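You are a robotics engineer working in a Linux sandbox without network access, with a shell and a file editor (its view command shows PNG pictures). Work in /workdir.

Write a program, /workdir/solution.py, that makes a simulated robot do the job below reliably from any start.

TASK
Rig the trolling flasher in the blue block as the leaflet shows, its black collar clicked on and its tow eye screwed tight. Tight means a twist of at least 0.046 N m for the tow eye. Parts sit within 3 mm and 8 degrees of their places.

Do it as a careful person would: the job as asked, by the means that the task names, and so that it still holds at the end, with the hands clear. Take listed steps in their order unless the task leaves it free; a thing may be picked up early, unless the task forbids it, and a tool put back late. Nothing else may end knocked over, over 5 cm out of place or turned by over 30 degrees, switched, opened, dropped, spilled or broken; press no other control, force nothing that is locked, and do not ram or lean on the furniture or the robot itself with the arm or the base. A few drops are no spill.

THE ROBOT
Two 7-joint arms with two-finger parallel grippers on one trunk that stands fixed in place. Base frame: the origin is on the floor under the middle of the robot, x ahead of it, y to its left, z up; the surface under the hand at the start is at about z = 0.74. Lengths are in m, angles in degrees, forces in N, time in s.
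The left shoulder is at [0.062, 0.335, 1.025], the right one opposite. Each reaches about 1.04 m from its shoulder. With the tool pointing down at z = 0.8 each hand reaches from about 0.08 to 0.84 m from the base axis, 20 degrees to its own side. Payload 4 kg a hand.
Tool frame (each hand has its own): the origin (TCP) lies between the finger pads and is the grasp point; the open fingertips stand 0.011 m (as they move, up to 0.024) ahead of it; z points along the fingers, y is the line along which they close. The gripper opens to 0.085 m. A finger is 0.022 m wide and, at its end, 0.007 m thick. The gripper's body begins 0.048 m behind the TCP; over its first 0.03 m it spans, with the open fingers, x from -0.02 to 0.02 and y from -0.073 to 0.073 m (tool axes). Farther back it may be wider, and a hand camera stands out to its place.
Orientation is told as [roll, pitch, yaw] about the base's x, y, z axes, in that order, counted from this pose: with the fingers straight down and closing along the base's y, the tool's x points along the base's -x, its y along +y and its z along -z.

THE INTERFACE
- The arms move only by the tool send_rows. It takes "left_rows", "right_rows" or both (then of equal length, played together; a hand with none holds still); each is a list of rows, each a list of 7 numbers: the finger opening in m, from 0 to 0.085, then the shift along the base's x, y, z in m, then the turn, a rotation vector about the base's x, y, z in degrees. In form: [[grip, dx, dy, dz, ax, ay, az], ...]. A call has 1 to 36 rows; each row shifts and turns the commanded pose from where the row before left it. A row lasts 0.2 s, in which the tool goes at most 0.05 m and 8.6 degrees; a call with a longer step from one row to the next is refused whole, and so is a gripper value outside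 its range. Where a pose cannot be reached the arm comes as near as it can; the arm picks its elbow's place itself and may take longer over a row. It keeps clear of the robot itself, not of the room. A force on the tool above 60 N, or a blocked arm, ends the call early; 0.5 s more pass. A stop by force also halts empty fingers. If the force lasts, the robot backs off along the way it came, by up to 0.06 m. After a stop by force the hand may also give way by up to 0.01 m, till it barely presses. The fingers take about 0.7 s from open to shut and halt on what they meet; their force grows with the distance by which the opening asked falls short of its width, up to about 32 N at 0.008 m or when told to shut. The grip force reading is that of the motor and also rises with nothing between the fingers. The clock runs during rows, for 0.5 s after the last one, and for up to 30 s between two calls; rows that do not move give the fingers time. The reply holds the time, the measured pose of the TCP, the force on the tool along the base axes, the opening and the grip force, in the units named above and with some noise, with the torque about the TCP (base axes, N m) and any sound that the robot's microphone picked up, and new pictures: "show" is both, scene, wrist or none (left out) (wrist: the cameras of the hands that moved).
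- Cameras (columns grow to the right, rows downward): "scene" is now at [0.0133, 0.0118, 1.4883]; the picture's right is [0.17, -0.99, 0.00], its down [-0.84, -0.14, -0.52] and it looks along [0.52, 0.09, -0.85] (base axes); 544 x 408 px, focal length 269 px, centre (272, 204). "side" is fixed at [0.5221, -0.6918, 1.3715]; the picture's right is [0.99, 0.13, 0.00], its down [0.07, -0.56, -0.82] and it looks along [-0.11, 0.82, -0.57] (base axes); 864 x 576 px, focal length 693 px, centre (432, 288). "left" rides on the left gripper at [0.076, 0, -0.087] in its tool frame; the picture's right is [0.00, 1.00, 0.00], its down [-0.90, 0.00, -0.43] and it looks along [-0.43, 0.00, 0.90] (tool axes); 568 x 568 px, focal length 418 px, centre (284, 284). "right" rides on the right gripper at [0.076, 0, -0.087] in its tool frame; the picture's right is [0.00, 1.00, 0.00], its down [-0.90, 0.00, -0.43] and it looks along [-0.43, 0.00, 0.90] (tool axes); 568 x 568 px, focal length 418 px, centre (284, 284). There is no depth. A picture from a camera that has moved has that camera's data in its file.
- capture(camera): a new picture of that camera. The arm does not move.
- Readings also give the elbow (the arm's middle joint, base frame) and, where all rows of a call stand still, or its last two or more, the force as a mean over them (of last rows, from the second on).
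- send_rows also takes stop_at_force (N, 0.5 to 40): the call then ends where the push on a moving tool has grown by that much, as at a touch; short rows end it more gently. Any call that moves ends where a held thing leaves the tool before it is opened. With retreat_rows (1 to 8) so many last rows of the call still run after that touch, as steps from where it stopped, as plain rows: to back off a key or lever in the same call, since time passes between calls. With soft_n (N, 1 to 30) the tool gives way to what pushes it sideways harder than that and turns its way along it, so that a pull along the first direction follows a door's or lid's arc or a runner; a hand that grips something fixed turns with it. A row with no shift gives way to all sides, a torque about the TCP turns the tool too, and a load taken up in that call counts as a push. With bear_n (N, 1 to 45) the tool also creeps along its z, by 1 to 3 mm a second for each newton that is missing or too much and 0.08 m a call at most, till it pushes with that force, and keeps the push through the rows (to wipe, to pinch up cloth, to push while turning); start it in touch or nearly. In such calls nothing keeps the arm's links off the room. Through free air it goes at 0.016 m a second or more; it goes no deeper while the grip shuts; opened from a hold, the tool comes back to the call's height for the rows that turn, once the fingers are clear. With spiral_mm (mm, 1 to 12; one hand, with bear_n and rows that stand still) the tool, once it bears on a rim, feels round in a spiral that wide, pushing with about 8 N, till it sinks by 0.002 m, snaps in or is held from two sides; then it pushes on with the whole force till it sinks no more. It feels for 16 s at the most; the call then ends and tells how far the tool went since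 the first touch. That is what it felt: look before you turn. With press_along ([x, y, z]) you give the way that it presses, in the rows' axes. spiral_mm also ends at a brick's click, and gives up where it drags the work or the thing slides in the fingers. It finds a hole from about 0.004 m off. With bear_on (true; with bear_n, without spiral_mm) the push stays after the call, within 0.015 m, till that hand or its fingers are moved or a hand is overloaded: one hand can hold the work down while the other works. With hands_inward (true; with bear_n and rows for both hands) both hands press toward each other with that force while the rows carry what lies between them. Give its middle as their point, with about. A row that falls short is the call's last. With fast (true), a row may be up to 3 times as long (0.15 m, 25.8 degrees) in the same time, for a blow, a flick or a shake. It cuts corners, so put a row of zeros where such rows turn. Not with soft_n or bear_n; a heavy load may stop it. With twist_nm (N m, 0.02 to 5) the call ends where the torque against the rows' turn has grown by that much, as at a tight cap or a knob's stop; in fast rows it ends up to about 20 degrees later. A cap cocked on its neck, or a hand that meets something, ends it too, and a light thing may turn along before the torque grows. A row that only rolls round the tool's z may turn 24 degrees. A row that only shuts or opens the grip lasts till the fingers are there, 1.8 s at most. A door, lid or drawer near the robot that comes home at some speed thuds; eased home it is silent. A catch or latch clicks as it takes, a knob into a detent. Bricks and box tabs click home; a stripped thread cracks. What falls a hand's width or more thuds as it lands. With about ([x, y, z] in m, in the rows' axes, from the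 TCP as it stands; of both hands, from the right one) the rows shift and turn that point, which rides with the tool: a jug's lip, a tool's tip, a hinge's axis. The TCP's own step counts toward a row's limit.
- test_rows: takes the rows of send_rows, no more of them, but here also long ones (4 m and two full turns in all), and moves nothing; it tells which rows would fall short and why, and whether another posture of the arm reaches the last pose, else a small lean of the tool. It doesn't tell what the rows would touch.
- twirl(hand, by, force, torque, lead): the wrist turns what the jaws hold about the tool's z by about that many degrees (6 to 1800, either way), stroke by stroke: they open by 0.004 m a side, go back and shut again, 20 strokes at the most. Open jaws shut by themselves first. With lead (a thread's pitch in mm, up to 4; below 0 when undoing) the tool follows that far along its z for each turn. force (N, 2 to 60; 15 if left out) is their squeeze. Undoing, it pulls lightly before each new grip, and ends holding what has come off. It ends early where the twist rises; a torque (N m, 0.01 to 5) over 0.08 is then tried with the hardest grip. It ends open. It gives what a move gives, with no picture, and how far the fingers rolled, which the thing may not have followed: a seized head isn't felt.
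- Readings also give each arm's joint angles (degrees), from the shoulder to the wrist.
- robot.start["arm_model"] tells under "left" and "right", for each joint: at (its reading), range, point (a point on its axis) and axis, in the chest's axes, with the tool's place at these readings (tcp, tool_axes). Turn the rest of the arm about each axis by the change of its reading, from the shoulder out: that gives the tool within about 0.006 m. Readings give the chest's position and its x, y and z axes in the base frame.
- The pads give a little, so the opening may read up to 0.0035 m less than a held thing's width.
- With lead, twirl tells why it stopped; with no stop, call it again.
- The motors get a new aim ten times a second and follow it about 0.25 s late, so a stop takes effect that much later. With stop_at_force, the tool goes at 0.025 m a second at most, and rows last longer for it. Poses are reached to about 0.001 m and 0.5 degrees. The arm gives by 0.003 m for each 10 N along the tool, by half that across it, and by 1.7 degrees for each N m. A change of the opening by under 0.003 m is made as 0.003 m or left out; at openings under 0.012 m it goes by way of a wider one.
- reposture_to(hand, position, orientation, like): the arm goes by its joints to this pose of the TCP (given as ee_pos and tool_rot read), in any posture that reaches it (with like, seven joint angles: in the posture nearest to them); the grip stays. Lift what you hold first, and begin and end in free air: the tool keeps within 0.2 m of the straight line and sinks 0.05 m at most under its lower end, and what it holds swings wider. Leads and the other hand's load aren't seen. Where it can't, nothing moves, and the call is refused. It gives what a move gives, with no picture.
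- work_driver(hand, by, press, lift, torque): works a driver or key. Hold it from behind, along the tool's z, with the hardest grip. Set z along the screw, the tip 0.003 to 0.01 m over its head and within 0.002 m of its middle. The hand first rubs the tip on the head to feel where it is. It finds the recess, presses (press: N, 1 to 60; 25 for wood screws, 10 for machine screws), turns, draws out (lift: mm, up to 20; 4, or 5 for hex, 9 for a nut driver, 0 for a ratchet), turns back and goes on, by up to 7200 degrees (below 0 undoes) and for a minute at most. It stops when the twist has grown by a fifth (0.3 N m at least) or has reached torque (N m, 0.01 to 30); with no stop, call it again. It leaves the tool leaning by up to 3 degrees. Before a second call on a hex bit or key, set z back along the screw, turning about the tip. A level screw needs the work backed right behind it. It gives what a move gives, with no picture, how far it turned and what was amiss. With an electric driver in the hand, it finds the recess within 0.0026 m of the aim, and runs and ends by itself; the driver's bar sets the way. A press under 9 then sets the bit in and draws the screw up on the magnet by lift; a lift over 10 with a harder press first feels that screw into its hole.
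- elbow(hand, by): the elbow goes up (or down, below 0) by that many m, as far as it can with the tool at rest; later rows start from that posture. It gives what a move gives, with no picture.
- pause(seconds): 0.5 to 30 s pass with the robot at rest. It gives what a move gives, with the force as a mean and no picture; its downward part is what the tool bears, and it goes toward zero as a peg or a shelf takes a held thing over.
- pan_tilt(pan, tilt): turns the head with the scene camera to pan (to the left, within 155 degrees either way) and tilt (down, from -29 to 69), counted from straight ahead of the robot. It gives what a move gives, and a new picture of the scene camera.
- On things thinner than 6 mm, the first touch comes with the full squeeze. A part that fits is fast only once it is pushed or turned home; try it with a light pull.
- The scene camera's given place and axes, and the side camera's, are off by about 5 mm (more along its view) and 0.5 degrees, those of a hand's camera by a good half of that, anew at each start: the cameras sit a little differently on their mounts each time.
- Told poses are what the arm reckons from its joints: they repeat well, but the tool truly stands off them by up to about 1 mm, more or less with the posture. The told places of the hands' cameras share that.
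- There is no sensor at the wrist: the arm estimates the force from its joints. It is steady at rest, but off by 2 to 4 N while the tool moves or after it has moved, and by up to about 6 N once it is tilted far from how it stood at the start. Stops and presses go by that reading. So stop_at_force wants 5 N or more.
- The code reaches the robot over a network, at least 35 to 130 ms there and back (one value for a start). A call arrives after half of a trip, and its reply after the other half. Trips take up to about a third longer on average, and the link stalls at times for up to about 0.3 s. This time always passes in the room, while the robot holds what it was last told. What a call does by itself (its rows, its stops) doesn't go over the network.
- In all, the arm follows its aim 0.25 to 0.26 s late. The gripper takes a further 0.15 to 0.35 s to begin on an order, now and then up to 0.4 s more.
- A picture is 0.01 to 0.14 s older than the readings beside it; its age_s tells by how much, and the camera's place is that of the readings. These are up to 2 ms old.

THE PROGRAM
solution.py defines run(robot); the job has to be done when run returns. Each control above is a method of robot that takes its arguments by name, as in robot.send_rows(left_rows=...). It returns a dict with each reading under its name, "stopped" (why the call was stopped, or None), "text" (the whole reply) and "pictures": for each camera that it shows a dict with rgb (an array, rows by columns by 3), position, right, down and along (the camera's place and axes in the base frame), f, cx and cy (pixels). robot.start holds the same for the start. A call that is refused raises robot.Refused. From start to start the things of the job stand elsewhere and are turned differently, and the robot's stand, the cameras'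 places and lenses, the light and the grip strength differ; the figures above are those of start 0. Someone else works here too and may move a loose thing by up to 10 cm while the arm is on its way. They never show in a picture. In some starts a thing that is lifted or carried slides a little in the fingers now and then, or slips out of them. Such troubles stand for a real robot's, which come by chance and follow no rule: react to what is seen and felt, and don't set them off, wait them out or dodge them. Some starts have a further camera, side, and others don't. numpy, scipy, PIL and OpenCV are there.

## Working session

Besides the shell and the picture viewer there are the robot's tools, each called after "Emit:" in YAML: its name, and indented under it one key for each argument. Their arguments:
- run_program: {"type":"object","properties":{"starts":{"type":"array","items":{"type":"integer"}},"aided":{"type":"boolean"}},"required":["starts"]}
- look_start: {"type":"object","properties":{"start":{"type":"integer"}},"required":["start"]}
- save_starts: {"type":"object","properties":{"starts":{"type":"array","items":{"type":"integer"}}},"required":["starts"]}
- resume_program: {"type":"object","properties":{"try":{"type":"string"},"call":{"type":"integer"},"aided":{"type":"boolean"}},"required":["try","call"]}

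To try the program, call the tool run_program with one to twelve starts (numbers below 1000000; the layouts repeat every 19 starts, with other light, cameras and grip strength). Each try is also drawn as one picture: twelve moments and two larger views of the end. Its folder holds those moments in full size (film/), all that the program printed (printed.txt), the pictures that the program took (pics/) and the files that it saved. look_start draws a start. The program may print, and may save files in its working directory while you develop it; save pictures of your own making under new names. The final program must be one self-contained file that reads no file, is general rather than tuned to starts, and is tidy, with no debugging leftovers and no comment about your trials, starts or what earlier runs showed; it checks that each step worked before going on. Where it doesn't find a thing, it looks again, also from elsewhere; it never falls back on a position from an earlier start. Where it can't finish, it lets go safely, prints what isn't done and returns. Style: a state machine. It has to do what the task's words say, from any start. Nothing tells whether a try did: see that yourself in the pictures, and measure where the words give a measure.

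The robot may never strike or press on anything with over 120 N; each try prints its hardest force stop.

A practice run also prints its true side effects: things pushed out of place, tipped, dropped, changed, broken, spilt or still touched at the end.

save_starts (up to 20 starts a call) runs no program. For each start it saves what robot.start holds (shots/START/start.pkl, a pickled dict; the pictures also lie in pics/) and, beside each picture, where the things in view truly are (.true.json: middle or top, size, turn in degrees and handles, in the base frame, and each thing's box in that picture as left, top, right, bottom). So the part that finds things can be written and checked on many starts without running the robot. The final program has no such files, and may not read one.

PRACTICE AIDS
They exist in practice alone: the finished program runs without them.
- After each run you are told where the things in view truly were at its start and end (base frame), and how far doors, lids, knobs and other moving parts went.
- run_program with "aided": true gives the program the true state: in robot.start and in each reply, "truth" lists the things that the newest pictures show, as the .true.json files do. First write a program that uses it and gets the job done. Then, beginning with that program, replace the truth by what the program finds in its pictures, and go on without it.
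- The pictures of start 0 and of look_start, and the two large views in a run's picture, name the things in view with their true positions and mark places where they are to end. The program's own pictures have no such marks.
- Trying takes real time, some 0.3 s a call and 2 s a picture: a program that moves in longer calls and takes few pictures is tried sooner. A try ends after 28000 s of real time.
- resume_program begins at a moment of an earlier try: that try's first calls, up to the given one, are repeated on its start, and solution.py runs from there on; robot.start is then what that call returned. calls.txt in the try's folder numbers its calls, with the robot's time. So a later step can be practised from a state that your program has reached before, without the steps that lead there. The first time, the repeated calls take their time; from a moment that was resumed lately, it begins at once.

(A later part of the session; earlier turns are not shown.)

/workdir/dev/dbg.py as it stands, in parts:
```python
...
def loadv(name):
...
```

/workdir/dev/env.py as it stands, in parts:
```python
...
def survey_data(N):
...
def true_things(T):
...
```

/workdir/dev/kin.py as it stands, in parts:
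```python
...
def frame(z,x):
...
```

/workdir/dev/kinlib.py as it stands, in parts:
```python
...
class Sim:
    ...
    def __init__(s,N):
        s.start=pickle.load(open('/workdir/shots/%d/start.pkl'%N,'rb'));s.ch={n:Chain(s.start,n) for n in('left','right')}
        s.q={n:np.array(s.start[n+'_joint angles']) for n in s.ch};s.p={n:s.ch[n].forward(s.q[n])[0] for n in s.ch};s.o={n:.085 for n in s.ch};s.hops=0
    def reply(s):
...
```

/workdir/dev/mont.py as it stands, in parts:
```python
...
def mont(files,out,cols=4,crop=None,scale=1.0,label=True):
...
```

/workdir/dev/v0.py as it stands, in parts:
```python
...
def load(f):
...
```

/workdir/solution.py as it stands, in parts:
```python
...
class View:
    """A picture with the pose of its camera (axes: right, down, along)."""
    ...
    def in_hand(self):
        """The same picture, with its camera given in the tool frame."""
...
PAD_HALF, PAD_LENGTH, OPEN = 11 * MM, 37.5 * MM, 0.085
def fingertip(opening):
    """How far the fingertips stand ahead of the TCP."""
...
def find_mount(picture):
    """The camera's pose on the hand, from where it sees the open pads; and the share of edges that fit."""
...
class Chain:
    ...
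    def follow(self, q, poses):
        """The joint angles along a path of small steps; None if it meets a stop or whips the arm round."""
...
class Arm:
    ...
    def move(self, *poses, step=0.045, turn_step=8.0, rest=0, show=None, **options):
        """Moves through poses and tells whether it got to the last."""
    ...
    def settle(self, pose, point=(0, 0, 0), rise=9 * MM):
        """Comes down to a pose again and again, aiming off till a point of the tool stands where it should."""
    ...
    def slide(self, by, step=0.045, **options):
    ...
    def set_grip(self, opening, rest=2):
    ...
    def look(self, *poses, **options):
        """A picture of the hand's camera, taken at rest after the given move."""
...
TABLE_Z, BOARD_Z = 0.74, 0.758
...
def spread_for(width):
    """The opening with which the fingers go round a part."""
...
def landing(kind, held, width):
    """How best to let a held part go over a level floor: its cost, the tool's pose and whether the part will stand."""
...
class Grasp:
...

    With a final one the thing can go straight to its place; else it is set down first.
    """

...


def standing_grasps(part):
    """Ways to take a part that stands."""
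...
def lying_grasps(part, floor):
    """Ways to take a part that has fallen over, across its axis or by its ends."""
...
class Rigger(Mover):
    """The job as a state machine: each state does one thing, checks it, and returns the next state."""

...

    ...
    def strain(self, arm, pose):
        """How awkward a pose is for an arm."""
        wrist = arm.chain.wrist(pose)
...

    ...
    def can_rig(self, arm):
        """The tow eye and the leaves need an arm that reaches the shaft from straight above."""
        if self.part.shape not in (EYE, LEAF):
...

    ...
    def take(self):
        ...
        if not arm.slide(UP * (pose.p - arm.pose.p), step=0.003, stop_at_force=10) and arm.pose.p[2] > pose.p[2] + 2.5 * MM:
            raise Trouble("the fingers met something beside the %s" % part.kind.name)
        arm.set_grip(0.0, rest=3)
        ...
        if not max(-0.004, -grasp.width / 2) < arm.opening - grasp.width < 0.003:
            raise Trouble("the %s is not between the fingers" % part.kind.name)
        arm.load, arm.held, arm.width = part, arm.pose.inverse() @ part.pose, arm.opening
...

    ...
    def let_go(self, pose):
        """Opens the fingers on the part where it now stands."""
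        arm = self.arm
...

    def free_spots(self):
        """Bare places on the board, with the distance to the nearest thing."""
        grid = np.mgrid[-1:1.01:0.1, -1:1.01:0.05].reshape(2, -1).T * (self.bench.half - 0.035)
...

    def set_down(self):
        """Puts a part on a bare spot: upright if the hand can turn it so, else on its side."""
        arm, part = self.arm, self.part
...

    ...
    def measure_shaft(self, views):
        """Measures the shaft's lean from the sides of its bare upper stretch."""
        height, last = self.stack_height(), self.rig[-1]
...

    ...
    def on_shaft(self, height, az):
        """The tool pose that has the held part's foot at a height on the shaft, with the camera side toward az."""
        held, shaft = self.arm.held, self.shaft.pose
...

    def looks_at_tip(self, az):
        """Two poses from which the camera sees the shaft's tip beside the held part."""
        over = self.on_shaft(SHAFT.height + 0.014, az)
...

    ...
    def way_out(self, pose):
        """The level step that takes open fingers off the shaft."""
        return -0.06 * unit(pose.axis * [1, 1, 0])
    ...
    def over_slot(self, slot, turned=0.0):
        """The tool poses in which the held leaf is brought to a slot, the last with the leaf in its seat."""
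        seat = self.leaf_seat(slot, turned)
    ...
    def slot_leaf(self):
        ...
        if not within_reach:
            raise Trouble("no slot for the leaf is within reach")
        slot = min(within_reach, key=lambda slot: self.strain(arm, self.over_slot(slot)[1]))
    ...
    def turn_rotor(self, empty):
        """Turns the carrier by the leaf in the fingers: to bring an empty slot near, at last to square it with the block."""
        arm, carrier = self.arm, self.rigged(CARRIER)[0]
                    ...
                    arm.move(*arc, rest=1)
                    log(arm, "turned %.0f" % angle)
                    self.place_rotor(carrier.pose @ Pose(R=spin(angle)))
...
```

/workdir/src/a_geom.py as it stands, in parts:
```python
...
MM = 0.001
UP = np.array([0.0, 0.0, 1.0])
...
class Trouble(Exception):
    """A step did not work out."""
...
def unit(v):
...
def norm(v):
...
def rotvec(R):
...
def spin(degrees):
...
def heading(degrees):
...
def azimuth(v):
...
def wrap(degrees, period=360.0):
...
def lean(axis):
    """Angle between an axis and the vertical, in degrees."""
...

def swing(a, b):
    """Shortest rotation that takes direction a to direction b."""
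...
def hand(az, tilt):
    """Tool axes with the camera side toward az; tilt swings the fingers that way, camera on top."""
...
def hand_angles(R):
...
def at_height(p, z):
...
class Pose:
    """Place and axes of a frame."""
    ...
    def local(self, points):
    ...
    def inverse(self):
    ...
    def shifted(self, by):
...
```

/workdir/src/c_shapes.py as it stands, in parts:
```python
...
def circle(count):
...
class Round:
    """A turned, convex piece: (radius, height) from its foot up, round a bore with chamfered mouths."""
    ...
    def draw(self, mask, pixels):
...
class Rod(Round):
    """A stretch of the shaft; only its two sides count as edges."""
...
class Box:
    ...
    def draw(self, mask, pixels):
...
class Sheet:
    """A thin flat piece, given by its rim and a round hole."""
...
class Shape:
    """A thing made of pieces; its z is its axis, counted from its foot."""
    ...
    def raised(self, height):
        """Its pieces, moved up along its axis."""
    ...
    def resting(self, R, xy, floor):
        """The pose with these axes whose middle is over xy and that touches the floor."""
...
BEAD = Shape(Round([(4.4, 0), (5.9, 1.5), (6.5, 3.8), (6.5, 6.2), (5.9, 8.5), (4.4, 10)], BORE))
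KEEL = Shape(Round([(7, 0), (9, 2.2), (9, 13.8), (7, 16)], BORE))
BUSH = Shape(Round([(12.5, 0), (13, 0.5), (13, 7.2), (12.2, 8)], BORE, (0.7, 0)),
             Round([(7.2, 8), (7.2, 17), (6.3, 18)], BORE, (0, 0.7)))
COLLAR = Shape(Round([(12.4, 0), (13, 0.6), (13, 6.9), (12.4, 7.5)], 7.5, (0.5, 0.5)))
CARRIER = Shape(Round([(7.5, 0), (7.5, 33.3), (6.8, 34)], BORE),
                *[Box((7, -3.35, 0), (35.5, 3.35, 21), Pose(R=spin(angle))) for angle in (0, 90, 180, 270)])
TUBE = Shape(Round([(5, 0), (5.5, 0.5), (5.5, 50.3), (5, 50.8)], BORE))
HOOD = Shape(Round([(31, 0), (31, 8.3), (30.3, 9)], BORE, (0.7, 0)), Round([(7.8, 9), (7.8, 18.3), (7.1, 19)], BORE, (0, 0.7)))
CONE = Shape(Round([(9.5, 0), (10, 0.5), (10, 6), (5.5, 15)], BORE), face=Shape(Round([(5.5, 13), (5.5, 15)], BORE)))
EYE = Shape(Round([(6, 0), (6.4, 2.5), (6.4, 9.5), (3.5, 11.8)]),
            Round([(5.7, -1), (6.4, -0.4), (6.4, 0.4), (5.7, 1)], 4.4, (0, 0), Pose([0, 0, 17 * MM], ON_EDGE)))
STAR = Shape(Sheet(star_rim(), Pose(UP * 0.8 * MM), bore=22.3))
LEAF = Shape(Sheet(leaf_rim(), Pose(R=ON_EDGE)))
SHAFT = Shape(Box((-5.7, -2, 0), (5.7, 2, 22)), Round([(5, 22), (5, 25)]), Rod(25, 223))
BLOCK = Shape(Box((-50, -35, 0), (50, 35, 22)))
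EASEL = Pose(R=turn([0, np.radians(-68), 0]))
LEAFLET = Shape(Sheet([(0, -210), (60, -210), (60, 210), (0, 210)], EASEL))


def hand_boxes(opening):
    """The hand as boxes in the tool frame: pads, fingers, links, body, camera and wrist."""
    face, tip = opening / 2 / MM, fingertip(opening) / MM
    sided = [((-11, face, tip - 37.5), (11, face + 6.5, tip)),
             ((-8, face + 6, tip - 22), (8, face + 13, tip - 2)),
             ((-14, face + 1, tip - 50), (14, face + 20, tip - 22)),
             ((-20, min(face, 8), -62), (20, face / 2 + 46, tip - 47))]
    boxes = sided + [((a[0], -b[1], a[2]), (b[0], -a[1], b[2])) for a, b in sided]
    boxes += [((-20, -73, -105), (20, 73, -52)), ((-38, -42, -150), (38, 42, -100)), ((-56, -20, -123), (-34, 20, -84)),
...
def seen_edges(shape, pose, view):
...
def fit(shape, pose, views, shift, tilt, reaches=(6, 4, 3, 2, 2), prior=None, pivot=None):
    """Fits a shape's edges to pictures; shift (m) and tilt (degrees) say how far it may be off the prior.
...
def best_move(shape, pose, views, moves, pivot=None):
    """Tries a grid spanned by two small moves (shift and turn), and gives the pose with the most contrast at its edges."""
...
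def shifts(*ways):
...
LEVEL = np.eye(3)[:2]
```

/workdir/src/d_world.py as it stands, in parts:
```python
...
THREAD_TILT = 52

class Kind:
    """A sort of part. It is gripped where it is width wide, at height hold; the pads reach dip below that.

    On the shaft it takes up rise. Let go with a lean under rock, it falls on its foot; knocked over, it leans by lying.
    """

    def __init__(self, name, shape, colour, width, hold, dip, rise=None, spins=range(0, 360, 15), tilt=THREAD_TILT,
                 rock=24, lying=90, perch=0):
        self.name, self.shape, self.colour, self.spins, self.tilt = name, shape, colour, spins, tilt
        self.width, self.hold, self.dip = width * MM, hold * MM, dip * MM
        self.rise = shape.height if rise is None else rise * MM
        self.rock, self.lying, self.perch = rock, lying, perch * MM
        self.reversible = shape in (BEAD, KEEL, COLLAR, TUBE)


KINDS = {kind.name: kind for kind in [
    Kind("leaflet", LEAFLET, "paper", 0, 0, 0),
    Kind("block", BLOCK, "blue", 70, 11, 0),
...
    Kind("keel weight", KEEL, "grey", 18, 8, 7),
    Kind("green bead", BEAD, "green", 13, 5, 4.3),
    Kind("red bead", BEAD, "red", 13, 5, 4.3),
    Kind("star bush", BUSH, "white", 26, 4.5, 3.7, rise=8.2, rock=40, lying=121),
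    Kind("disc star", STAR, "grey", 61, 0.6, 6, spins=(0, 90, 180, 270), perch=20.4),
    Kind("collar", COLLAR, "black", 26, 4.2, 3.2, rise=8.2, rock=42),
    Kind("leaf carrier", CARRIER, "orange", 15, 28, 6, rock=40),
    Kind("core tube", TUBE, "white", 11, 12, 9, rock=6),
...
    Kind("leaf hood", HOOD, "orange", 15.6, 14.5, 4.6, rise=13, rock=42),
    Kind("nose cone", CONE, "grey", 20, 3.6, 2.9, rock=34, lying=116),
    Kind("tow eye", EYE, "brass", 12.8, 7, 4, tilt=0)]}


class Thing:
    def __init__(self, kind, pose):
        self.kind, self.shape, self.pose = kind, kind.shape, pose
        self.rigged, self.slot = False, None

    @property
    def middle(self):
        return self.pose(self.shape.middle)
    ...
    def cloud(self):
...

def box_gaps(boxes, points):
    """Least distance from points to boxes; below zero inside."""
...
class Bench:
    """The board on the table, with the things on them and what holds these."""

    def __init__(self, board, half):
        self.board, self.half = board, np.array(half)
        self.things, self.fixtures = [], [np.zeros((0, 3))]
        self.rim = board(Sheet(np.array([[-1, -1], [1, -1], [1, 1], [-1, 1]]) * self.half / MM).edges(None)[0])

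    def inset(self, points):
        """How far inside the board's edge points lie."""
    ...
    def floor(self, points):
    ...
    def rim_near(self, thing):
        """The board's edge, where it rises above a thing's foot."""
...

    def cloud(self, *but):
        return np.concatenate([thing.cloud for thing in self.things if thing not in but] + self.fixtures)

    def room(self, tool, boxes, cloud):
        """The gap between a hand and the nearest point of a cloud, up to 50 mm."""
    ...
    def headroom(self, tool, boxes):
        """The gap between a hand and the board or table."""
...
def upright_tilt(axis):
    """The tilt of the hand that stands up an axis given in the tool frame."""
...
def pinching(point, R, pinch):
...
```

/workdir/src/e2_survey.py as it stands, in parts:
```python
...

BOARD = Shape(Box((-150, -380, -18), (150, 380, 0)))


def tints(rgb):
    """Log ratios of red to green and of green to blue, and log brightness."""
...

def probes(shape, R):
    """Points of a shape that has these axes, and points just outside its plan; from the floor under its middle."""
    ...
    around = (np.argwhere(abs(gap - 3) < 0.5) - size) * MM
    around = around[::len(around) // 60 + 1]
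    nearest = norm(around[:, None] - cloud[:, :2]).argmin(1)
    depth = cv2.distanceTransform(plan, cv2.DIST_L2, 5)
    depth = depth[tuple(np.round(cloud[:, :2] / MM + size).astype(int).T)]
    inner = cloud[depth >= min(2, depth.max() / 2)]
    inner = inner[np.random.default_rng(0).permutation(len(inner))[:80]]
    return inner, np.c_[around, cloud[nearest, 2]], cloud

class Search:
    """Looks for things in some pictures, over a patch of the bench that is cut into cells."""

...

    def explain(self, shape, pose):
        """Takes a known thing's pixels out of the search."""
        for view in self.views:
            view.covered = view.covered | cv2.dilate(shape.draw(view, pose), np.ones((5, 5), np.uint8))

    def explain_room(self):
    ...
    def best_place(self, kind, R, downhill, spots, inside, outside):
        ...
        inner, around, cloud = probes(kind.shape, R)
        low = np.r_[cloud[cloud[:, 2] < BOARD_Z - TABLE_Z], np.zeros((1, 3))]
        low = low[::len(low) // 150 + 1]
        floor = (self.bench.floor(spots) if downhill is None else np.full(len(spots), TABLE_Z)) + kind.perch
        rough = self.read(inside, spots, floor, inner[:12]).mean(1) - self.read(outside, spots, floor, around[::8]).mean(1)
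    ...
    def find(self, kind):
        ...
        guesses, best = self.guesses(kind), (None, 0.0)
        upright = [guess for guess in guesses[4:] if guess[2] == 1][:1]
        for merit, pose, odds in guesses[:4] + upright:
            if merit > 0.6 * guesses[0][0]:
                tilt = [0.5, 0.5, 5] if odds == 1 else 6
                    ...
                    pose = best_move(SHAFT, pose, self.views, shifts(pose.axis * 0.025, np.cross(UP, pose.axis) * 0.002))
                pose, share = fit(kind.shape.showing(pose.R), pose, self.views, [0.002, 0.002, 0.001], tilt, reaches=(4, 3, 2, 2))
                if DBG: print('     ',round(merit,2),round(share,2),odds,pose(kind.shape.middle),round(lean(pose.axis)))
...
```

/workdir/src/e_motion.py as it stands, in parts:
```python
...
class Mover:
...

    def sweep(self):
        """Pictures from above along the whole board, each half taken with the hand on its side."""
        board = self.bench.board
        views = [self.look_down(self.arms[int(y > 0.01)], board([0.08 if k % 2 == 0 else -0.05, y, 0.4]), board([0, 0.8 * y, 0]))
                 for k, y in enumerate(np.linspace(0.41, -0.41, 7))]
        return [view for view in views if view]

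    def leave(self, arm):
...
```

View /tmp/m.png

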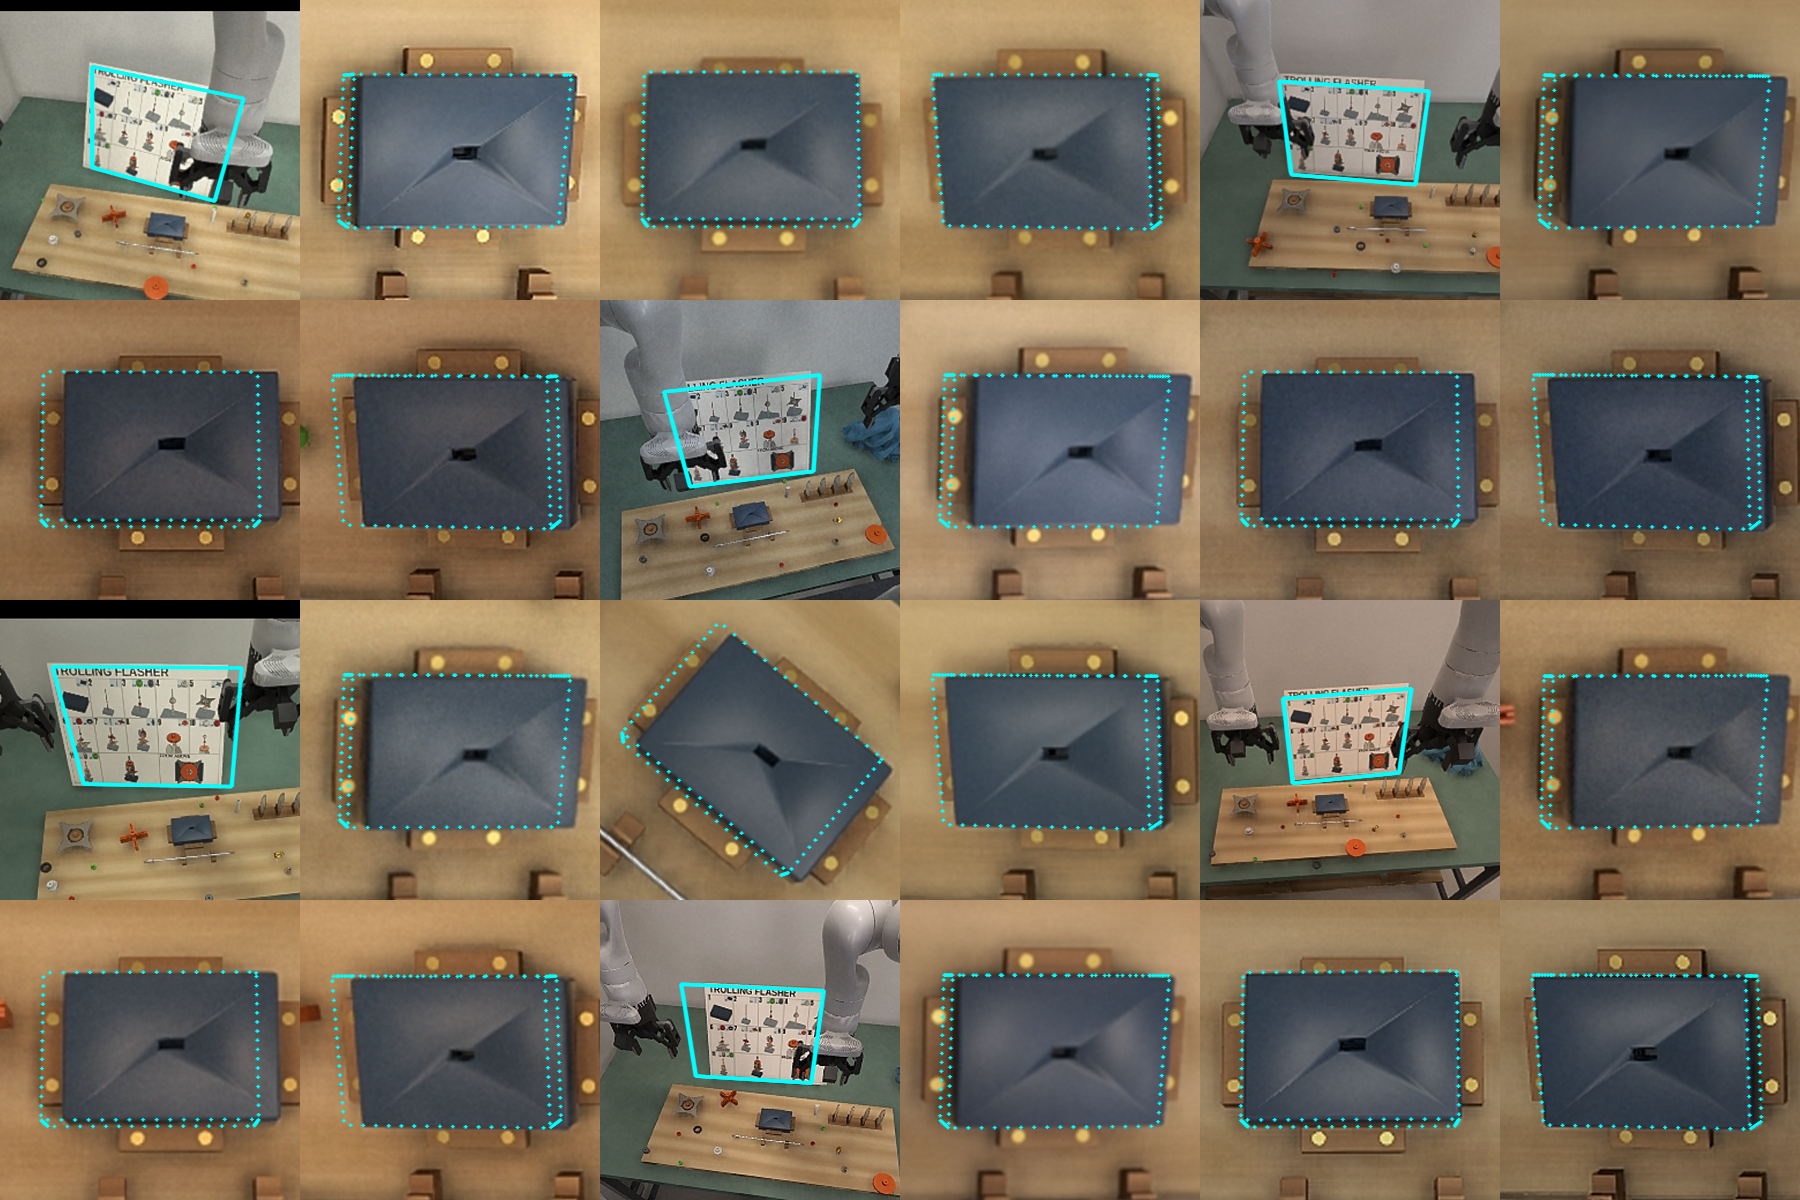

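```bash
cd /workdir && python3 - <<'E'
s=open('/workdir/src/e2_survey.py').read()
s=s.replace("    around = around[::len(around) // 60 + 1]\n","    around = some(around, 80)\n")
s=s.replace('''    inner = cloud[depth >= min(2, depth.max() / 2)]
    inner = inner[np.random.default_rng(0).permutation(len(inner))[:80]]
    return inner, np''','''    return some(cloud[depth >= min(2, depth.max() / 2)], 80), np''')
s=s.replace('''def probes(shape, R):''','''def some(points, count):
    return points[np.random.default_rng(0).permutation(len(points))[:count]]


def probes(shape, R):''')
s=s.replace('''        low = np.r_[cloud[cloud[:, 2] < BOARD_Z - TABLE_Z], np.zeros((1, 3))]
        low = low[::len(low) // 150 + 1]
''','''        low = np.r_[some(cloud[cloud[:, 2] < BOARD_Z - TABLE_Z], 150), np.zeros((1, 3))]
''')
open('/workdir/src/e2_survey.py','w').write(s)
E
ls runs/014_start0/ | grep "png" | grep -i "block\|located_shaft\|located_leaf\.\|located_disc" | head -20
cat > /tmp/t.py <<'E'
exec(open('/workdir/dev/env.py').read())
d='/workdir/runs/014_start0/'
fs=[sorted(glob.glob(d+p))[0] for p in('v*a_located_shaft.png','v*_block_block.png','v*a_located_leaf.png','v*a_located_discstar.png','v*b_located_shaft.png','v*b_located_leaf.png')]
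S=np.array([.45,.074,BOARD_Z]);ims=[]
sh=Shape(*[Box((-15,y-7,0),(15,y+7,20)) for y in(21,-49)],*[Box((76+a,-14+b,0),(76+c,-14+e,8)) for a,b,c,e in((-24,50,24,62),(-24,-62,24,-50),(35,-24,47,24),(-47,-24,-35,24))],Box((95,-350,0),(127,-183,22)),Round([(14,0),(14,20)],place=Pose([.09,.276,0])),Round([(7,20),(7,28)],place=Pose([.09,.276,0])))
for f in fs:
    v=loadv(f);im=(255*(v.rgb/255.)**.7).astype(np.uint8).copy()
    for u in seen_edges(sh,Pose(S),v)[1]: cv2.circle(im,tuple(np.round(u*16).astype(int)),12,(0,255,255),-1,cv2.LINE_AA,4)
    ims.append(im)
mont(ims,'/tmp/m.png',3)
E
python3 /tmp/t.py
```

```text
v001a_located_shaft.png
v001b_located_shaft.png
v003a_block_block.png
v023a_located_discstar.png
v023b_located_discstar.png
v053a_located_leaf.png
v053b_located_leaf.png
v058a_located_leaf.png
v058b_located_leaf.png
v063a_located_leaf.png
v063b_located_leaf.png
v068a_located_leaf.png
v068b_located_leaf.png
```

View /tmp/m.png

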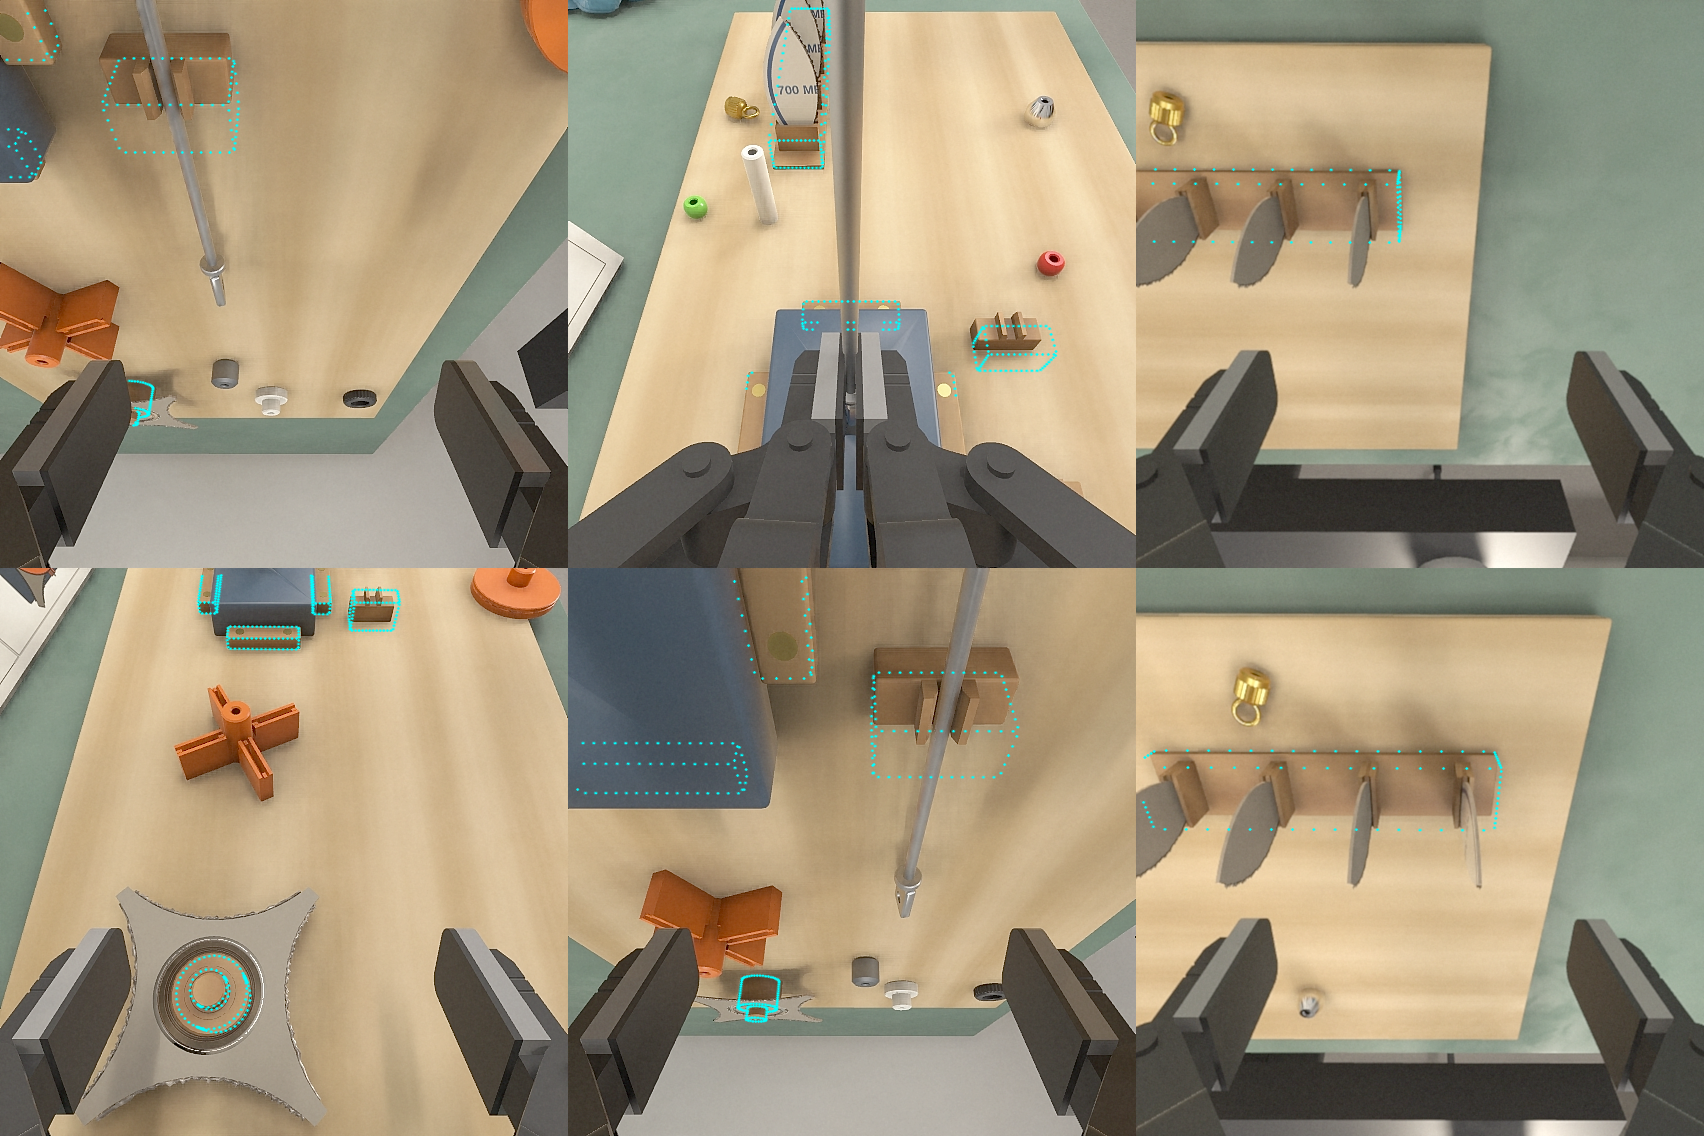

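```bash
cd /workdir && cp -r src /tmp/src_old && python3 - <<'E'
def sub(path,pairs):
    s=open(path).read()
    for a,b in pairs:
        assert a in s,(path,a)
        s=s.replace(a,b)
    open(path,'w').write(s)
sub('src/c_shapes.py',[('''LEAFLET = Shape(Sheet([(0, -210), (60, -210), (60, 210), (0, 210)], EASEL))
''','''LEAFLET = Shape(Sheet([(0, -210), (60, -210), (60, 210), (0, 210)], EASEL))
BOARD = Shape(Box((-150, -380, -18), (150, 380, 0)))

# What belongs to a thing and stays when it is taken, in that thing's frame.
STANDS = {
    LEAFLET: Shape(*[Sheet([(-3, y), (305, y), (305, y + 115), (-3, y + 115)], EASEL) for y in range(-230, 230, 115)]),
    BLOCK: Shape(*[Box((near, -24, 0), (near + 12, 24, 8), Pose(R=spin(90 * k))) for k, near in enumerate((50, 35, 50, 35))]),
    SHAFT: Shape(*[Box((top, -half, z - 6), (14, half, z + 6)) for top, half in ((2, 15), (-7, 5)) for z in (94, 164)]),
    STAR: Shape(Round([(14, -20), (14, 0)]), Round([(7, 0), (7, 8)])),
    LEAF: Shape(Box((-16, -22.5, -6), (16, 22.5, 0)), Box((-14, -4, 0), (14, 4, 16)))}
''')])
s=open('src/d_world.py').read()
a=s.index('class Kind:');b=s.index('def box_gaps')
s=s[:a]+'''class Kind:
    """A sort of part. It is gripped where it is width wide, at height hold; the pads reach dip below that.

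    On the shaft it sinks over the part below and takes up rise. Let go with a lean under rock, it falls on its foot;
    knocked over, it leans by lying. Its stand holds it at height perch over the board.
    """

    def __init__(self, name, shape, colour, width=0, hold=0, dip=0, rise=None, sink=0, spins=range(0, 360, 15),
                 tilt=THREAD_TILT, rock=24, lying=90, perch=0):
        self.name, self.shape, self.colour, self.spins, self.tilt = name, shape, colour, spins, tilt
        self.width, self.hold, self.dip, self.sink, self.perch = np.array([width, hold, dip, sink, perch]) * MM
        self.rise = shape.height - self.sink if rise is None else rise * MM
        self.rock, self.lying = rock, lying
        self.reversible = shape in (BEAD, KEEL, COLLAR, TUBE)


# In the order in which they are looked for: the plainest first.
KINDS = {kind.name: kind for kind in [
    Kind("leaflet", LEAFLET, "paper"),
    Kind("block", BLOCK, "blue"),
    Kind("leaf hood", HOOD, "orange", 15.6, 14.5, 4.6, sink=5.4, rock=42),
    Kind("leaf carrier", CARRIER, "orange", 15, 28, 6, rock=40),
    Kind("red bead", BEAD, "red", 13, 5, 4.3),
    Kind("green bead", BEAD, "green", 13, 5, 4.3),
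    Kind("disc star", STAR, "grey", 61, 0.6, 6, rise=1.2, spins=(0, 90, 180, 270), perch=21),
    Kind("shaft", SHAFT, "grey", 4, 46, 11, spins=(0, 180), tilt=58, perch=8.3),
    Kind("star bush", BUSH, "white", 26, 4.5, 3.7, rise=8.2, rock=40, lying=121),
    Kind("collar", COLLAR, "black", 26, 4.2, 3.2, rise=8.4, rock=42),
    Kind("keel weight", KEEL, "grey", 18, 8, 7),
    Kind("core tube", TUBE, "white", 11, 12, 9, rock=6),
    Kind("leaf", LEAF, "grey", 1.2, 70, 8, rise=0, spins=(0,), tilt=-8, perch=6),
    Kind("tow eye", EYE, "brass", 12.8, 7, 4, tilt=0),
    Kind("nose cone", CONE, "grey", 20, 3.6, 2.9, rock=34, lying=116)]}


class Body:
    def __init__(self, shape, pose):
        self.shape, self.pose = shape, pose

    @property
    def middle(self):
        return self.pose(self.shape.middle)

    @property
    def cloud(self):
        return self.pose(self.shape.cloud)


class Thing(Body):
    def __init__(self, kind, pose):
        super().__init__(kind.shape, pose)
        self.kind, self.slot = kind, None

    @property
    def stands(self):
        return self.shape is SHAFT or lean(self.pose.axis) < 42

    @property
    def way_off(self):
        """The direction in which the fingers come to it and lift it."""
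        return self.pose.axis if lean(self.pose.axis) < 42 else UP

    def ends(self):
        """Its pose, and the one with the other end up if that is all the same."""
        reverse = Pose(UP * self.shape.height, np.diag([1.0, -1.0, -1.0]))
        return [self.pose, self.pose @ reverse][:1 + self.kind.reversible]


'''+s[b:]
open('src/d_world.py','w').write(s)
sub('src/d_world.py',[('''    """The board on the table, with the things on them and what holds these."""

    def __init__(self, board, half):
        self.board, self.half = board, np.array(half)
        self.things, self.fixtures = [], [np.zeros((0, 3))]
''','''    """The board on the table with the fixtures, the loose parts and the rig."""

    def __init__(self, board):
        self.board, self.half = board, BOARD.corners.max(0)[:2]
        self.fixtures, self.loose, self.rig = [], [], []
'''),('''    def cloud(self, *but):
        return np.concatenate([thing.cloud for thing in self.things if thing not in but] + self.fixtures)
''','''    def bodies(self, *but):
        return [body for body in self.fixtures + self.loose + self.rig if body not in but]

    def cloud(self, *but):
        return np.concatenate([body.cloud for body in self.bodies(*but)])
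''')])
sub('src/e2_survey.py',[('''BOARD = Shape(Box((-150, -380, -18), (150, 380, 0)))


''',''),('''    def explain(self, shape, pose):
        """Takes a known thing's pixels out of the search."""
        for view in self.views:
            view.covered = view.covered | cv2.dilate(shape.draw(view, pose), np.ones((5, 5), np.uint8))
''','''    def explain(self, *bodies):
        """Takes the pixels of known things out of the search."""
        for view, body in itertools.product(self.views, bodies):
            if view.camera.local(body.pose(body.shape.corners))[:, 2].min() > 0.01:
                view.covered = view.covered | cv2.dilate(body.shape.draw(view, body.pose), np.ones((5, 5), np.uint8))
'''),("reaches=(4, 3, 2, 2))","reaches)"),
('''        upright = [guess for guess in guesses[4:] if guess[2] == 1][:1]
''','''        upright = [guess for guess in guesses[4:] if guess[2] == 1][:1]
        reaches = (4, 3, 2, 2) if self.cell > 1.5 * MM else (8, 5, 3, 2, 2)
''')])
s=open('src/e_motion.py').read()
s=s.replace('''    def sweep(self):
        """Pictures from above along the whole board, each half taken with the hand on its side."""
        board = self.bench.board
        views = [self.look_down(self.arms[int(y > 0.01)], board([0.08 if k % 2 == 0 else -0.05, y, 0.4]), board([0, 0.8 * y, 0]))
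                 for k, y in enumerate(np.linspace(0.41, -0.41, 7))]
        return [view for view in views if view]
''','''    def sweep(self, turn_number):
        """Pictures from above along the whole board, each half by the hand on its side; each turn from other places."""
        board, views = self.bench.board, []
        for k, y in enumerate(np.linspace(0.41, -0.41, 7 + turn_number % 3)):
            eye = board([(0.08, -0.05)[(k + turn_number) % 2], y, 0.4])
            views.append(self.look_down(self.arms[int(y > 0.01)], eye, board([-0.03 * (turn_number % 2), 0.8 * y, 0])))
        return [view for view in views if view]
''')
open('src/e_motion.py','w').write(s)
E
cat > src/g_job.py <<'E'


# ---------------------------------------------------------------- the job

ORDER = ["shaft", "keel weight", "green bead", "star bush", "disc star", "collar", "red bead", "leaf carrier", "core tube",
         "leaf", "leaf", "leaf", "leaf", "leaf hood", "red bead", "nose cone", "green bead", "tow eye"]
TAB_DEPTH = 18.5 * MM
LEAF_SEAT = np.array([22, 0, 3]) * MM
FOUND = 0.45  # the least fit that counts as having found a thing
TRIES = 7  # for each step
TIGHT = 0.07  # N m; 0.046 are asked for
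PITCH = 0.7  # mm


class Rigger(Mover):
    """The job as a state machine: each state does one thing, checks it, and returns the next state."""

    def __init__(self, robot):
        super().__init__(robot)
        self.part = self.grasp = self.arm = self.source = None
        self.block = self.shaft = self.side = None
        self.sweeps = self.troubles = self.handlings = 0

    def run(self):
        state = self.get_bearings
        while state:
            try:
                state = state()
            except (Trouble, self.robot.Refused) as trouble:
                print("Step %d: %s." % (len(self.rig) + 1, trouble))
                self.troubles += 1
                state = self.recover if self.troubles < TRIES else self.finish
            checkpoint(self, state)

    @property
    def rig(self):
        return self.bench.rig if self.bench else []

    def rigged(self, shape):
        return [thing for thing in self.rig if thing.shape is shape]

    # ------------------------------------------------------------ looking round

    def get_bearings(self):
        """Finds the hands' cameras and the board. Till it is surveyed, all that is low over the board counts as taken."""
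        pictures = self.robot.start["pictures"]
        self.bench = Bench(find_board(fixed_view(pictures["scene"])))
        self.bench.fixtures = [Body(BOARD, self.bench.board.shifted(UP * 0.18))]
        for arm in self.arms:
            arm.mount, share = find_mount(pictures[arm.name])
            log(arm, "mount %.2f" % share)
        return self.survey

    def survey(self):
        """Finds all the parts that are not yet on the rig; if one is missing, with a second set of pictures."""
        if self.arm and self.arm.load:
            return self.place()
        views = []
        for _ in range(2):
            views += self.sweep(self.sweeps)
            self.sweeps += 1
            if views and self.find_things(views):
                break
        return self.next_part

    def find_things(self, views):
        """Puts what the pictures show on the bench, and tells whether that is all."""
        first = self.block is None
        bench = self.bench
        if first:
            board = best_move(BOARD, bench.board, views, shifts(*LEVEL * 0.03))
            bench = Bench(fit(BOARD, board, views, [0.01, 0.01, 0.0001], [0.01, 0.01, 2])[0])
        search = Search(bench, views, bench.board([0.06, 0, 0]), np.array([0.3, 0.56]), 2 * MM)
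        search.explain(*bench.fixtures, *bench.rig)
        needed, bench.loose, complete = ORDER[len(bench.rig):] + ["leaflet", "block"] * first, [], True
        for kind in KINDS.values():
            for _ in range(needed.count(kind.name)):
                thing, quality = search.find(kind)
                note("survey", thing, None, quality, views if kind.shape is EYE else [])
                if quality < FOUND * (0.7 if kind.shape is LEAFLET else 1):
                    complete = False
                    continue
                (bench.loose if kind.name in ORDER else bench.fixtures).append(thing)
                search.explain(thing)
                if first and kind.shape in STANDS:
                    bench.fixtures.append(Body(STANDS[kind.shape], thing.pose))
                    search.explain(bench.fixtures[-1])
            if kind.shape is LEAFLET:
                search.explain_room()
        blocks = [body for body in bench.fixtures if body.shape is BLOCK]
        if blocks and (complete or self.sweeps > 1):
            self.bench, self.block = bench, blocks[0]
        return complete

    def find_again(self, thing, views):
        """A closer measure of a thing that should be in these pictures; None if it is not."""
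        kind, prior = thing.kind, thing.pose
        if kind.perch:
            rough = best_move(kind.shape, prior, views, shifts(*LEVEL * 0.006))
            pose, quality = fit(kind.shape, rough, views, [0.003, 0.003, 0.001], [1, 1, 4], pivot=UP * kind.hold)
            found = Thing(kind, pose)
        else:
            search = Search(self.bench, views, thing.middle, kind.shape.radius + 0.02, MM)
            search.explain(*self.bench.bodies(thing))
            found, quality = search.find(kind)
        note("located", found, prior, quality, views)
        return found if quality > FOUND * (0.7 if kind.perch else 1) else None

    # ------------------------------------------------------------ choosing and taking

    def next_part(self):
        if len(self.rig) == len(ORDER):
            return self.finish
        name = ORDER[len(self.rig)]
        loose = [thing for thing in self.bench.loose if thing.kind.name == name]
        if not loose:
            raise Trouble("the %s is not to be seen" % name)
        loose.sort(key=lambda thing: (not thing.stands, -self.bench.floor(thing.middle), thing.middle[1]))
        self.part = loose[self.troubles // 3 % len(loose)]
        return self.approach

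    def strain(self, arm, pose):
        """How awkward a pose is for an arm."""
        wrist = arm.chain.wrist(pose)
        az, tilt = hand_angles(pose.R)
        askew = abs(wrap(az - azimuth(wrist)))
        straight = max(0, 30 - askew) / 10 * (tilt > 40)
        return (max(0, askew - 70) / (20 if tilt > 25 else 50) + straight + max(0, norm(wrist) - 0.63) / 0.02
                + max(0, 0.36 - norm(wrist)) / 0.02 + max(0, 0.2 - (wrist + arm.chain.shoulder)[0]) / 0.03)

    def effort(self, arm, pose):
        """The strain of a pose, and the bother of turning the hand to it or of changing hands."""
        return self.strain(arm, pose) + (angle_between(pose.R, arm.aim.R) / 90 if arm is self.arm else 3)

    def choose_grasp(self, over_part=False):
        """The arm and the grasp for the part; with the hand already over it, rather one that is at hand."""
        part, bench = self.part, self.bench
        cloud, options = np.concatenate([bench.cloud(part), bench.rim_near(part)]), []
        for grasp in standing_grasps(part) if part.stands else lying_grasps(part, bench.floor(part.middle)):
            pose, boxes = grasp.pose @ grasp.tool, hand_boxes(spread_for(grasp.width))
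            if bench.headroom(pose, boxes) < -0.5 * MM:
                continue
            gap = min(bench.room(pose.shifted(part.way_off * z), boxes, cloud) for z in (0, 0.012, 0.025, 0.045, 0.07))
            if gap > 1.0 * MM:
                cost = grasp.cost + max(0, 0.012 - gap) / 0.002 + max(0, 0.004 - gap) / 0.0005
                options += [(cost + self.effort(arm, pose) - 3 * (over_part and self.at_hand(arm, pose)), arm, grasp)
                            for arm in self.arms]
        for _, arm, grasp in sorted(options, key=lambda option: option[0]):
            pose = grasp.pose @ grasp.tool
            if self.reaches(arm, pose.shifted(part.way_off * 0.08), pose) and (not grasp.final or self.can_rig(arm)):
                return arm, grasp
        raise Trouble("there is no way to take the %s" % part.kind.name)

    def at_hand(self, arm, pose):
        return arm is self.arm and angle_between(pose.R, arm.aim.R) < 20

    def can_rig(self, arm):
        """The tow eye and the leaves need an arm that reaches the shaft from straight above."""
        if self.part.shape not in (EYE, LEAF):
            return True
        return norm(arm.chain.wrist(Pose(self.shaft.pose(UP * (SHAFT.height + 0.04)), hand(0, 0)))) < 0.715

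    def approach(self):
        """Goes over the part and measures it closely; if that calls for another grasp, goes there anew."""
        part = self.part
        self.handlings += 1
        if self.handlings % 6 == 0:
            raise Trouble("the %s does not come to lie as it should" % part.kind.name)
        self.arm, grasp = arm, _ = self.choose_grasp()
        pose = grasp.pose @ grasp.tool
        arm.grip = OPEN
        above = max(0.02, part.cloud[:, 2].max() - grasp.pose(grasp.spot)[2] + 0.012)
        for rise in above + np.arange(0, 0.12, 0.015):
            looks = [pose.shifted(UP * (rise + z) + side * pose.R[:, 1]) for z, side in ((0.03, 0.028), (0.01, -0.02))]
            if self.clear(arm, [*looks, pose.shifted(UP * (rise + 0.01))], 0.005):
                break
        self.travel(arm, looks[0], [looks[1], pose])
        found = self.find_again(part, [arm.look(), arm.look(looks[1])])
        if not found:
            raise Trouble("the %s is not where it was" % part.kind.name)
        moved, part.pose = norm(found.middle - part.middle), found.pose
        arm, self.grasp = self.choose_grasp(over_part=True)
        return self.take if moved < 0.012 and self.at_hand(arm, self.grasp.pose @ self.grasp.tool) else self.approach

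    def take(self):
        arm, part, grasp = self.arm, self.part, self.grasp
        part.pose = grasp.pose
        pose, up = part.pose @ grasp.tool, part.way_off
        arm.grip = spread_for(grasp.width)
        arm.move(pose.shifted(up * (arm.aim.p[2] - pose.p[2])), rest=2)
        arm.settle(pose.shifted(up * 0.016), grasp.pinch, rise=6 * MM)
        if not arm.slide(up * ((pose.p - arm.pose.p) @ up), step=0.003, stop_at_force=10) and arm.pose.p[2] > pose.p[2] + 2.5 * MM:
            raise Trouble("the fingers met something beside the %s" % part.kind.name)
        arm.set_grip(0.0, rest=3)
        log(arm, "shut", pose)
        if not max(-0.004, -grasp.width / 2) < arm.opening - grasp.width < 0.003:
            arm.set_grip(spread_for(max(arm.opening, grasp.width)), rest=3)
            raise Trouble("the %s is not between the fingers" % part.kind.name)
        held = arm.pose.inverse() @ part.pose
        arm.load, arm.held, arm.width = part, held.shifted([0, -held(grasp.spot)[1], 0]), arm.opening
        self.source = arm.aim
        self.check_hold([arm.look(arm.aim.shifted(up * 0.01), arm.aim.shifted(up * 0.045), step=0.012)])
        return self.place() if grasp.final else self.set_down

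    def place(self):
        """The state that puts the held part in its place."""
        return {SHAFT: self.stand_shaft, LEAF: self.slot_leaf, EYE: self.start_eye}.get(self.part.shape, self.thread)

    def check_hold(self, views):
        """Measures how the part sits between the fingers, where it may have slid."""
        arm, shape, spot = self.arm, self.part.shape, self.grasp.spot
        views, prior = [view.in_hand() for view in views], arm.held
        if shape in (SHAFT, LEAF):
            note("held", Thing(self.part.kind, arm.held), prior, 0, views)
            return
        arm.held, share = fit(shape, prior, views, [0.001, 0.0003, 0.001], [1, 3, 1], reaches=(5, 3, 2, 2), pivot=spot)
        across = np.cross([0, 1, 0], unit(prior(spot) - arm.mount.p))
        slid = best_move(shape, prior, views, np.array([[*across * 0.005, 0, 0, 0], [0, 0, 0, 0, 0.35, 0]]), spot)
        slid, slid_share = fit(shape, slid, views, [0.002, 0.0003, 0.002], [1, 5, 1], reaches=(5, 3, 2, 2), pivot=spot)
        note("slid", Thing(self.part.kind, slid), prior, slid_share, [])
        if slid_share > share + 0.08:
            arm.held, share = slid, slid_share
        note("held", Thing(self.part.kind, arm.held), prior, share, views)

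    def let_go(self, pose):
        """Opens the fingers on the part where it now stands."""
        arm = self.arm
        arm.load, self.part.pose = None, pose
        arm.set_grip(spread_for(arm.width), rest=3)

    def free_spots(self):
        """Bare places on the board, with the distance to the nearest thing."""
        grid = np.mgrid[-1:1.01:0.1, -1:1.01:0.05].reshape(2, -1).T * (self.bench.half - 0.035)
        spots, cloud = self.bench.board(np.c_[grid, np.zeros(len(grid))]), self.bench.cloud(self.part)
        gaps = np.array([norm(cloud[:, :2] - spot[:2]).min() for spot in spots]) - self.part.shape.radius
        return [(spot, gap) for spot, gap in zip(spots, gaps) if gap > 0.02]

    def set_down(self):
        """Puts a part on a bare spot: upright if the hand can turn it so, else on its side."""
        arm, part = self.arm, self.part
        boxes, cloud = hand_boxes(spread_for(arm.width)), self.bench.cloud(part)
        _, over_origin, stands = landing(part.kind, arm.held, arm.width)
        options = []
        for spot, gap in self.free_spots():
            for az in azimuth(spot - arm.chain.shoulder) + np.array([0, 50, -50]):
                pose = Pose(at_height(spot, BOARD_Z), spin(az)) @ over_origin
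                cost = self.effort(arm, pose) + max(0, 0.06 - gap) / 0.008 + abs(spot[1] - self.bench.board.p[1]) / 0.15
                options.append((cost + max(0, 0.06 - self.bench.inset(spot)) / 0.02, pose))
        for _, pose in sorted(options, key=lambda option: option[0])[:200]:
            if min(self.bench.room(pose.shifted(UP * z), boxes, cloud) for z in (0, 0.03, 0.06)) > 0.012:
                if self.reaches(arm, pose.shifted(UP * 0.08), pose):
                    break
        else:
            raise Trouble("there is no room to set the %s down" % part.kind.name)
        self.travel(arm, pose.shifted(UP * 0.03), [pose])
        arm.move(pose.shifted(UP * 0.008), step=0.01)
        arm.slide(-UP * (0.008 if over_origin.drop else 0.012), step=0.001, stop_at_force=6) if False else arm.slide(-UP * 0.012, step=0.001, stop_at_force=6)
        log(arm, "set down", pose)
        landed = arm.pose @ arm.held
        axes = swing(landed.axis, UP) @ landed.R if stands else landed.R
        self.let_go(part.shape.resting(axes, landed(part.shape.middle), BOARD_Z))
        arm.slide(UP * (part.shape.height + 0.02), step=0.012)
        return self.approach

    def put_back(self):
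        """Returns a flat part or the shaft to its stand."""
        arm = self.arm
        self.travel(arm, self.source.shifted(UP * 0.04), [self.source])
        arm.settle(self.source.shifted(UP * 0.02))
        arm.slide(-UP * 0.02, step=0.002, stop_at_force=6)
        self.let_go(arm.pose @ arm.held)
        return self.survey

    def lower(self, distance, down=-UP, step=0.0015, force=7):
        """Lowers the held part till it meets something, and tells where its foot is then."""
        self.arm.slide(down * distance, step=step, stop_at_force=force)
        return self.arm.pose(self.arm.held.p)

    def count_in(self):
        """Takes the part as done."""
        self.bench.loose.remove(self.part)
        self.rig.append(self.part)
        self.troubles = self.handlings = 0
        return self.next_part

    # ------------------------------------------------------------ the shaft

    def stand_shaft(self):
        arm, block = self.arm, self.block
        mouth = block.pose @ Pose(UP * BLOCK.height)
        options = [mouth @ Pose(R=spin(angle)) @ arm.held.inverse() for angle in (0, 180)]
        goal = min(options, key=lambda pose: self.strain(arm, pose) + 99 * (not self.reaches(arm, pose.shifted(UP * 0.04), pose)))
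        self.travel(arm, goal.shifted(UP * 0.025), [goal.shifted(-UP * TAB_DEPTH)])
        view = arm.look(goal.shifted(UP * 0.012), step=0.01)
        prior = block.pose
        rough = best_move(BLOCK, prior, [view], shifts(*LEVEL * 0.004))
        block.pose, share = fit(BLOCK, rough, [view], [0.003, 0.003, 0.0005], [0.1, 0.1, 2])
        note("block", block, prior, share, [view])
        goal = block.pose @ prior.inverse() @ goal
        for along, across in ((0, 0), (1.3, 0), (-1.3, 0), (0, 1), (0, -1), (2.6, 0), (-2.6, 0)):
            arm.settle(goal.shifted(block.pose.R @ [along * MM, across * MM, 0.004]), arm.held.p)
            foot = self.lower(TAB_DEPTH + 0.008, force=8)
            log(arm, "in", goal)
            if foot[2] < mouth.p[2] - TAB_DEPTH + 0.004:
                self.let_go(Pose(block.pose(UP * (BLOCK.height - TAB_DEPTH)), block.pose.R))
                self.shaft = self.part
                return self.draw_back
            arm.slide(UP * (mouth.p[2] + 0.006 - foot[2]), step=0.005)
        raise Trouble("the shaft does not go into the block")

    def measure_shaft(self, views):
        """Measures the shaft's lean from the sides of its bare upper stretch."""
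        height, last = self.stack_height(), self.rig[-1]
        pieces = [Rod(max(height / MM + 1, 150), SHAFT.height / MM - 0.5)]
        if SHAFT.height - height < 0.04:
            pieces += last.shape.raised(height - last.shape.height)
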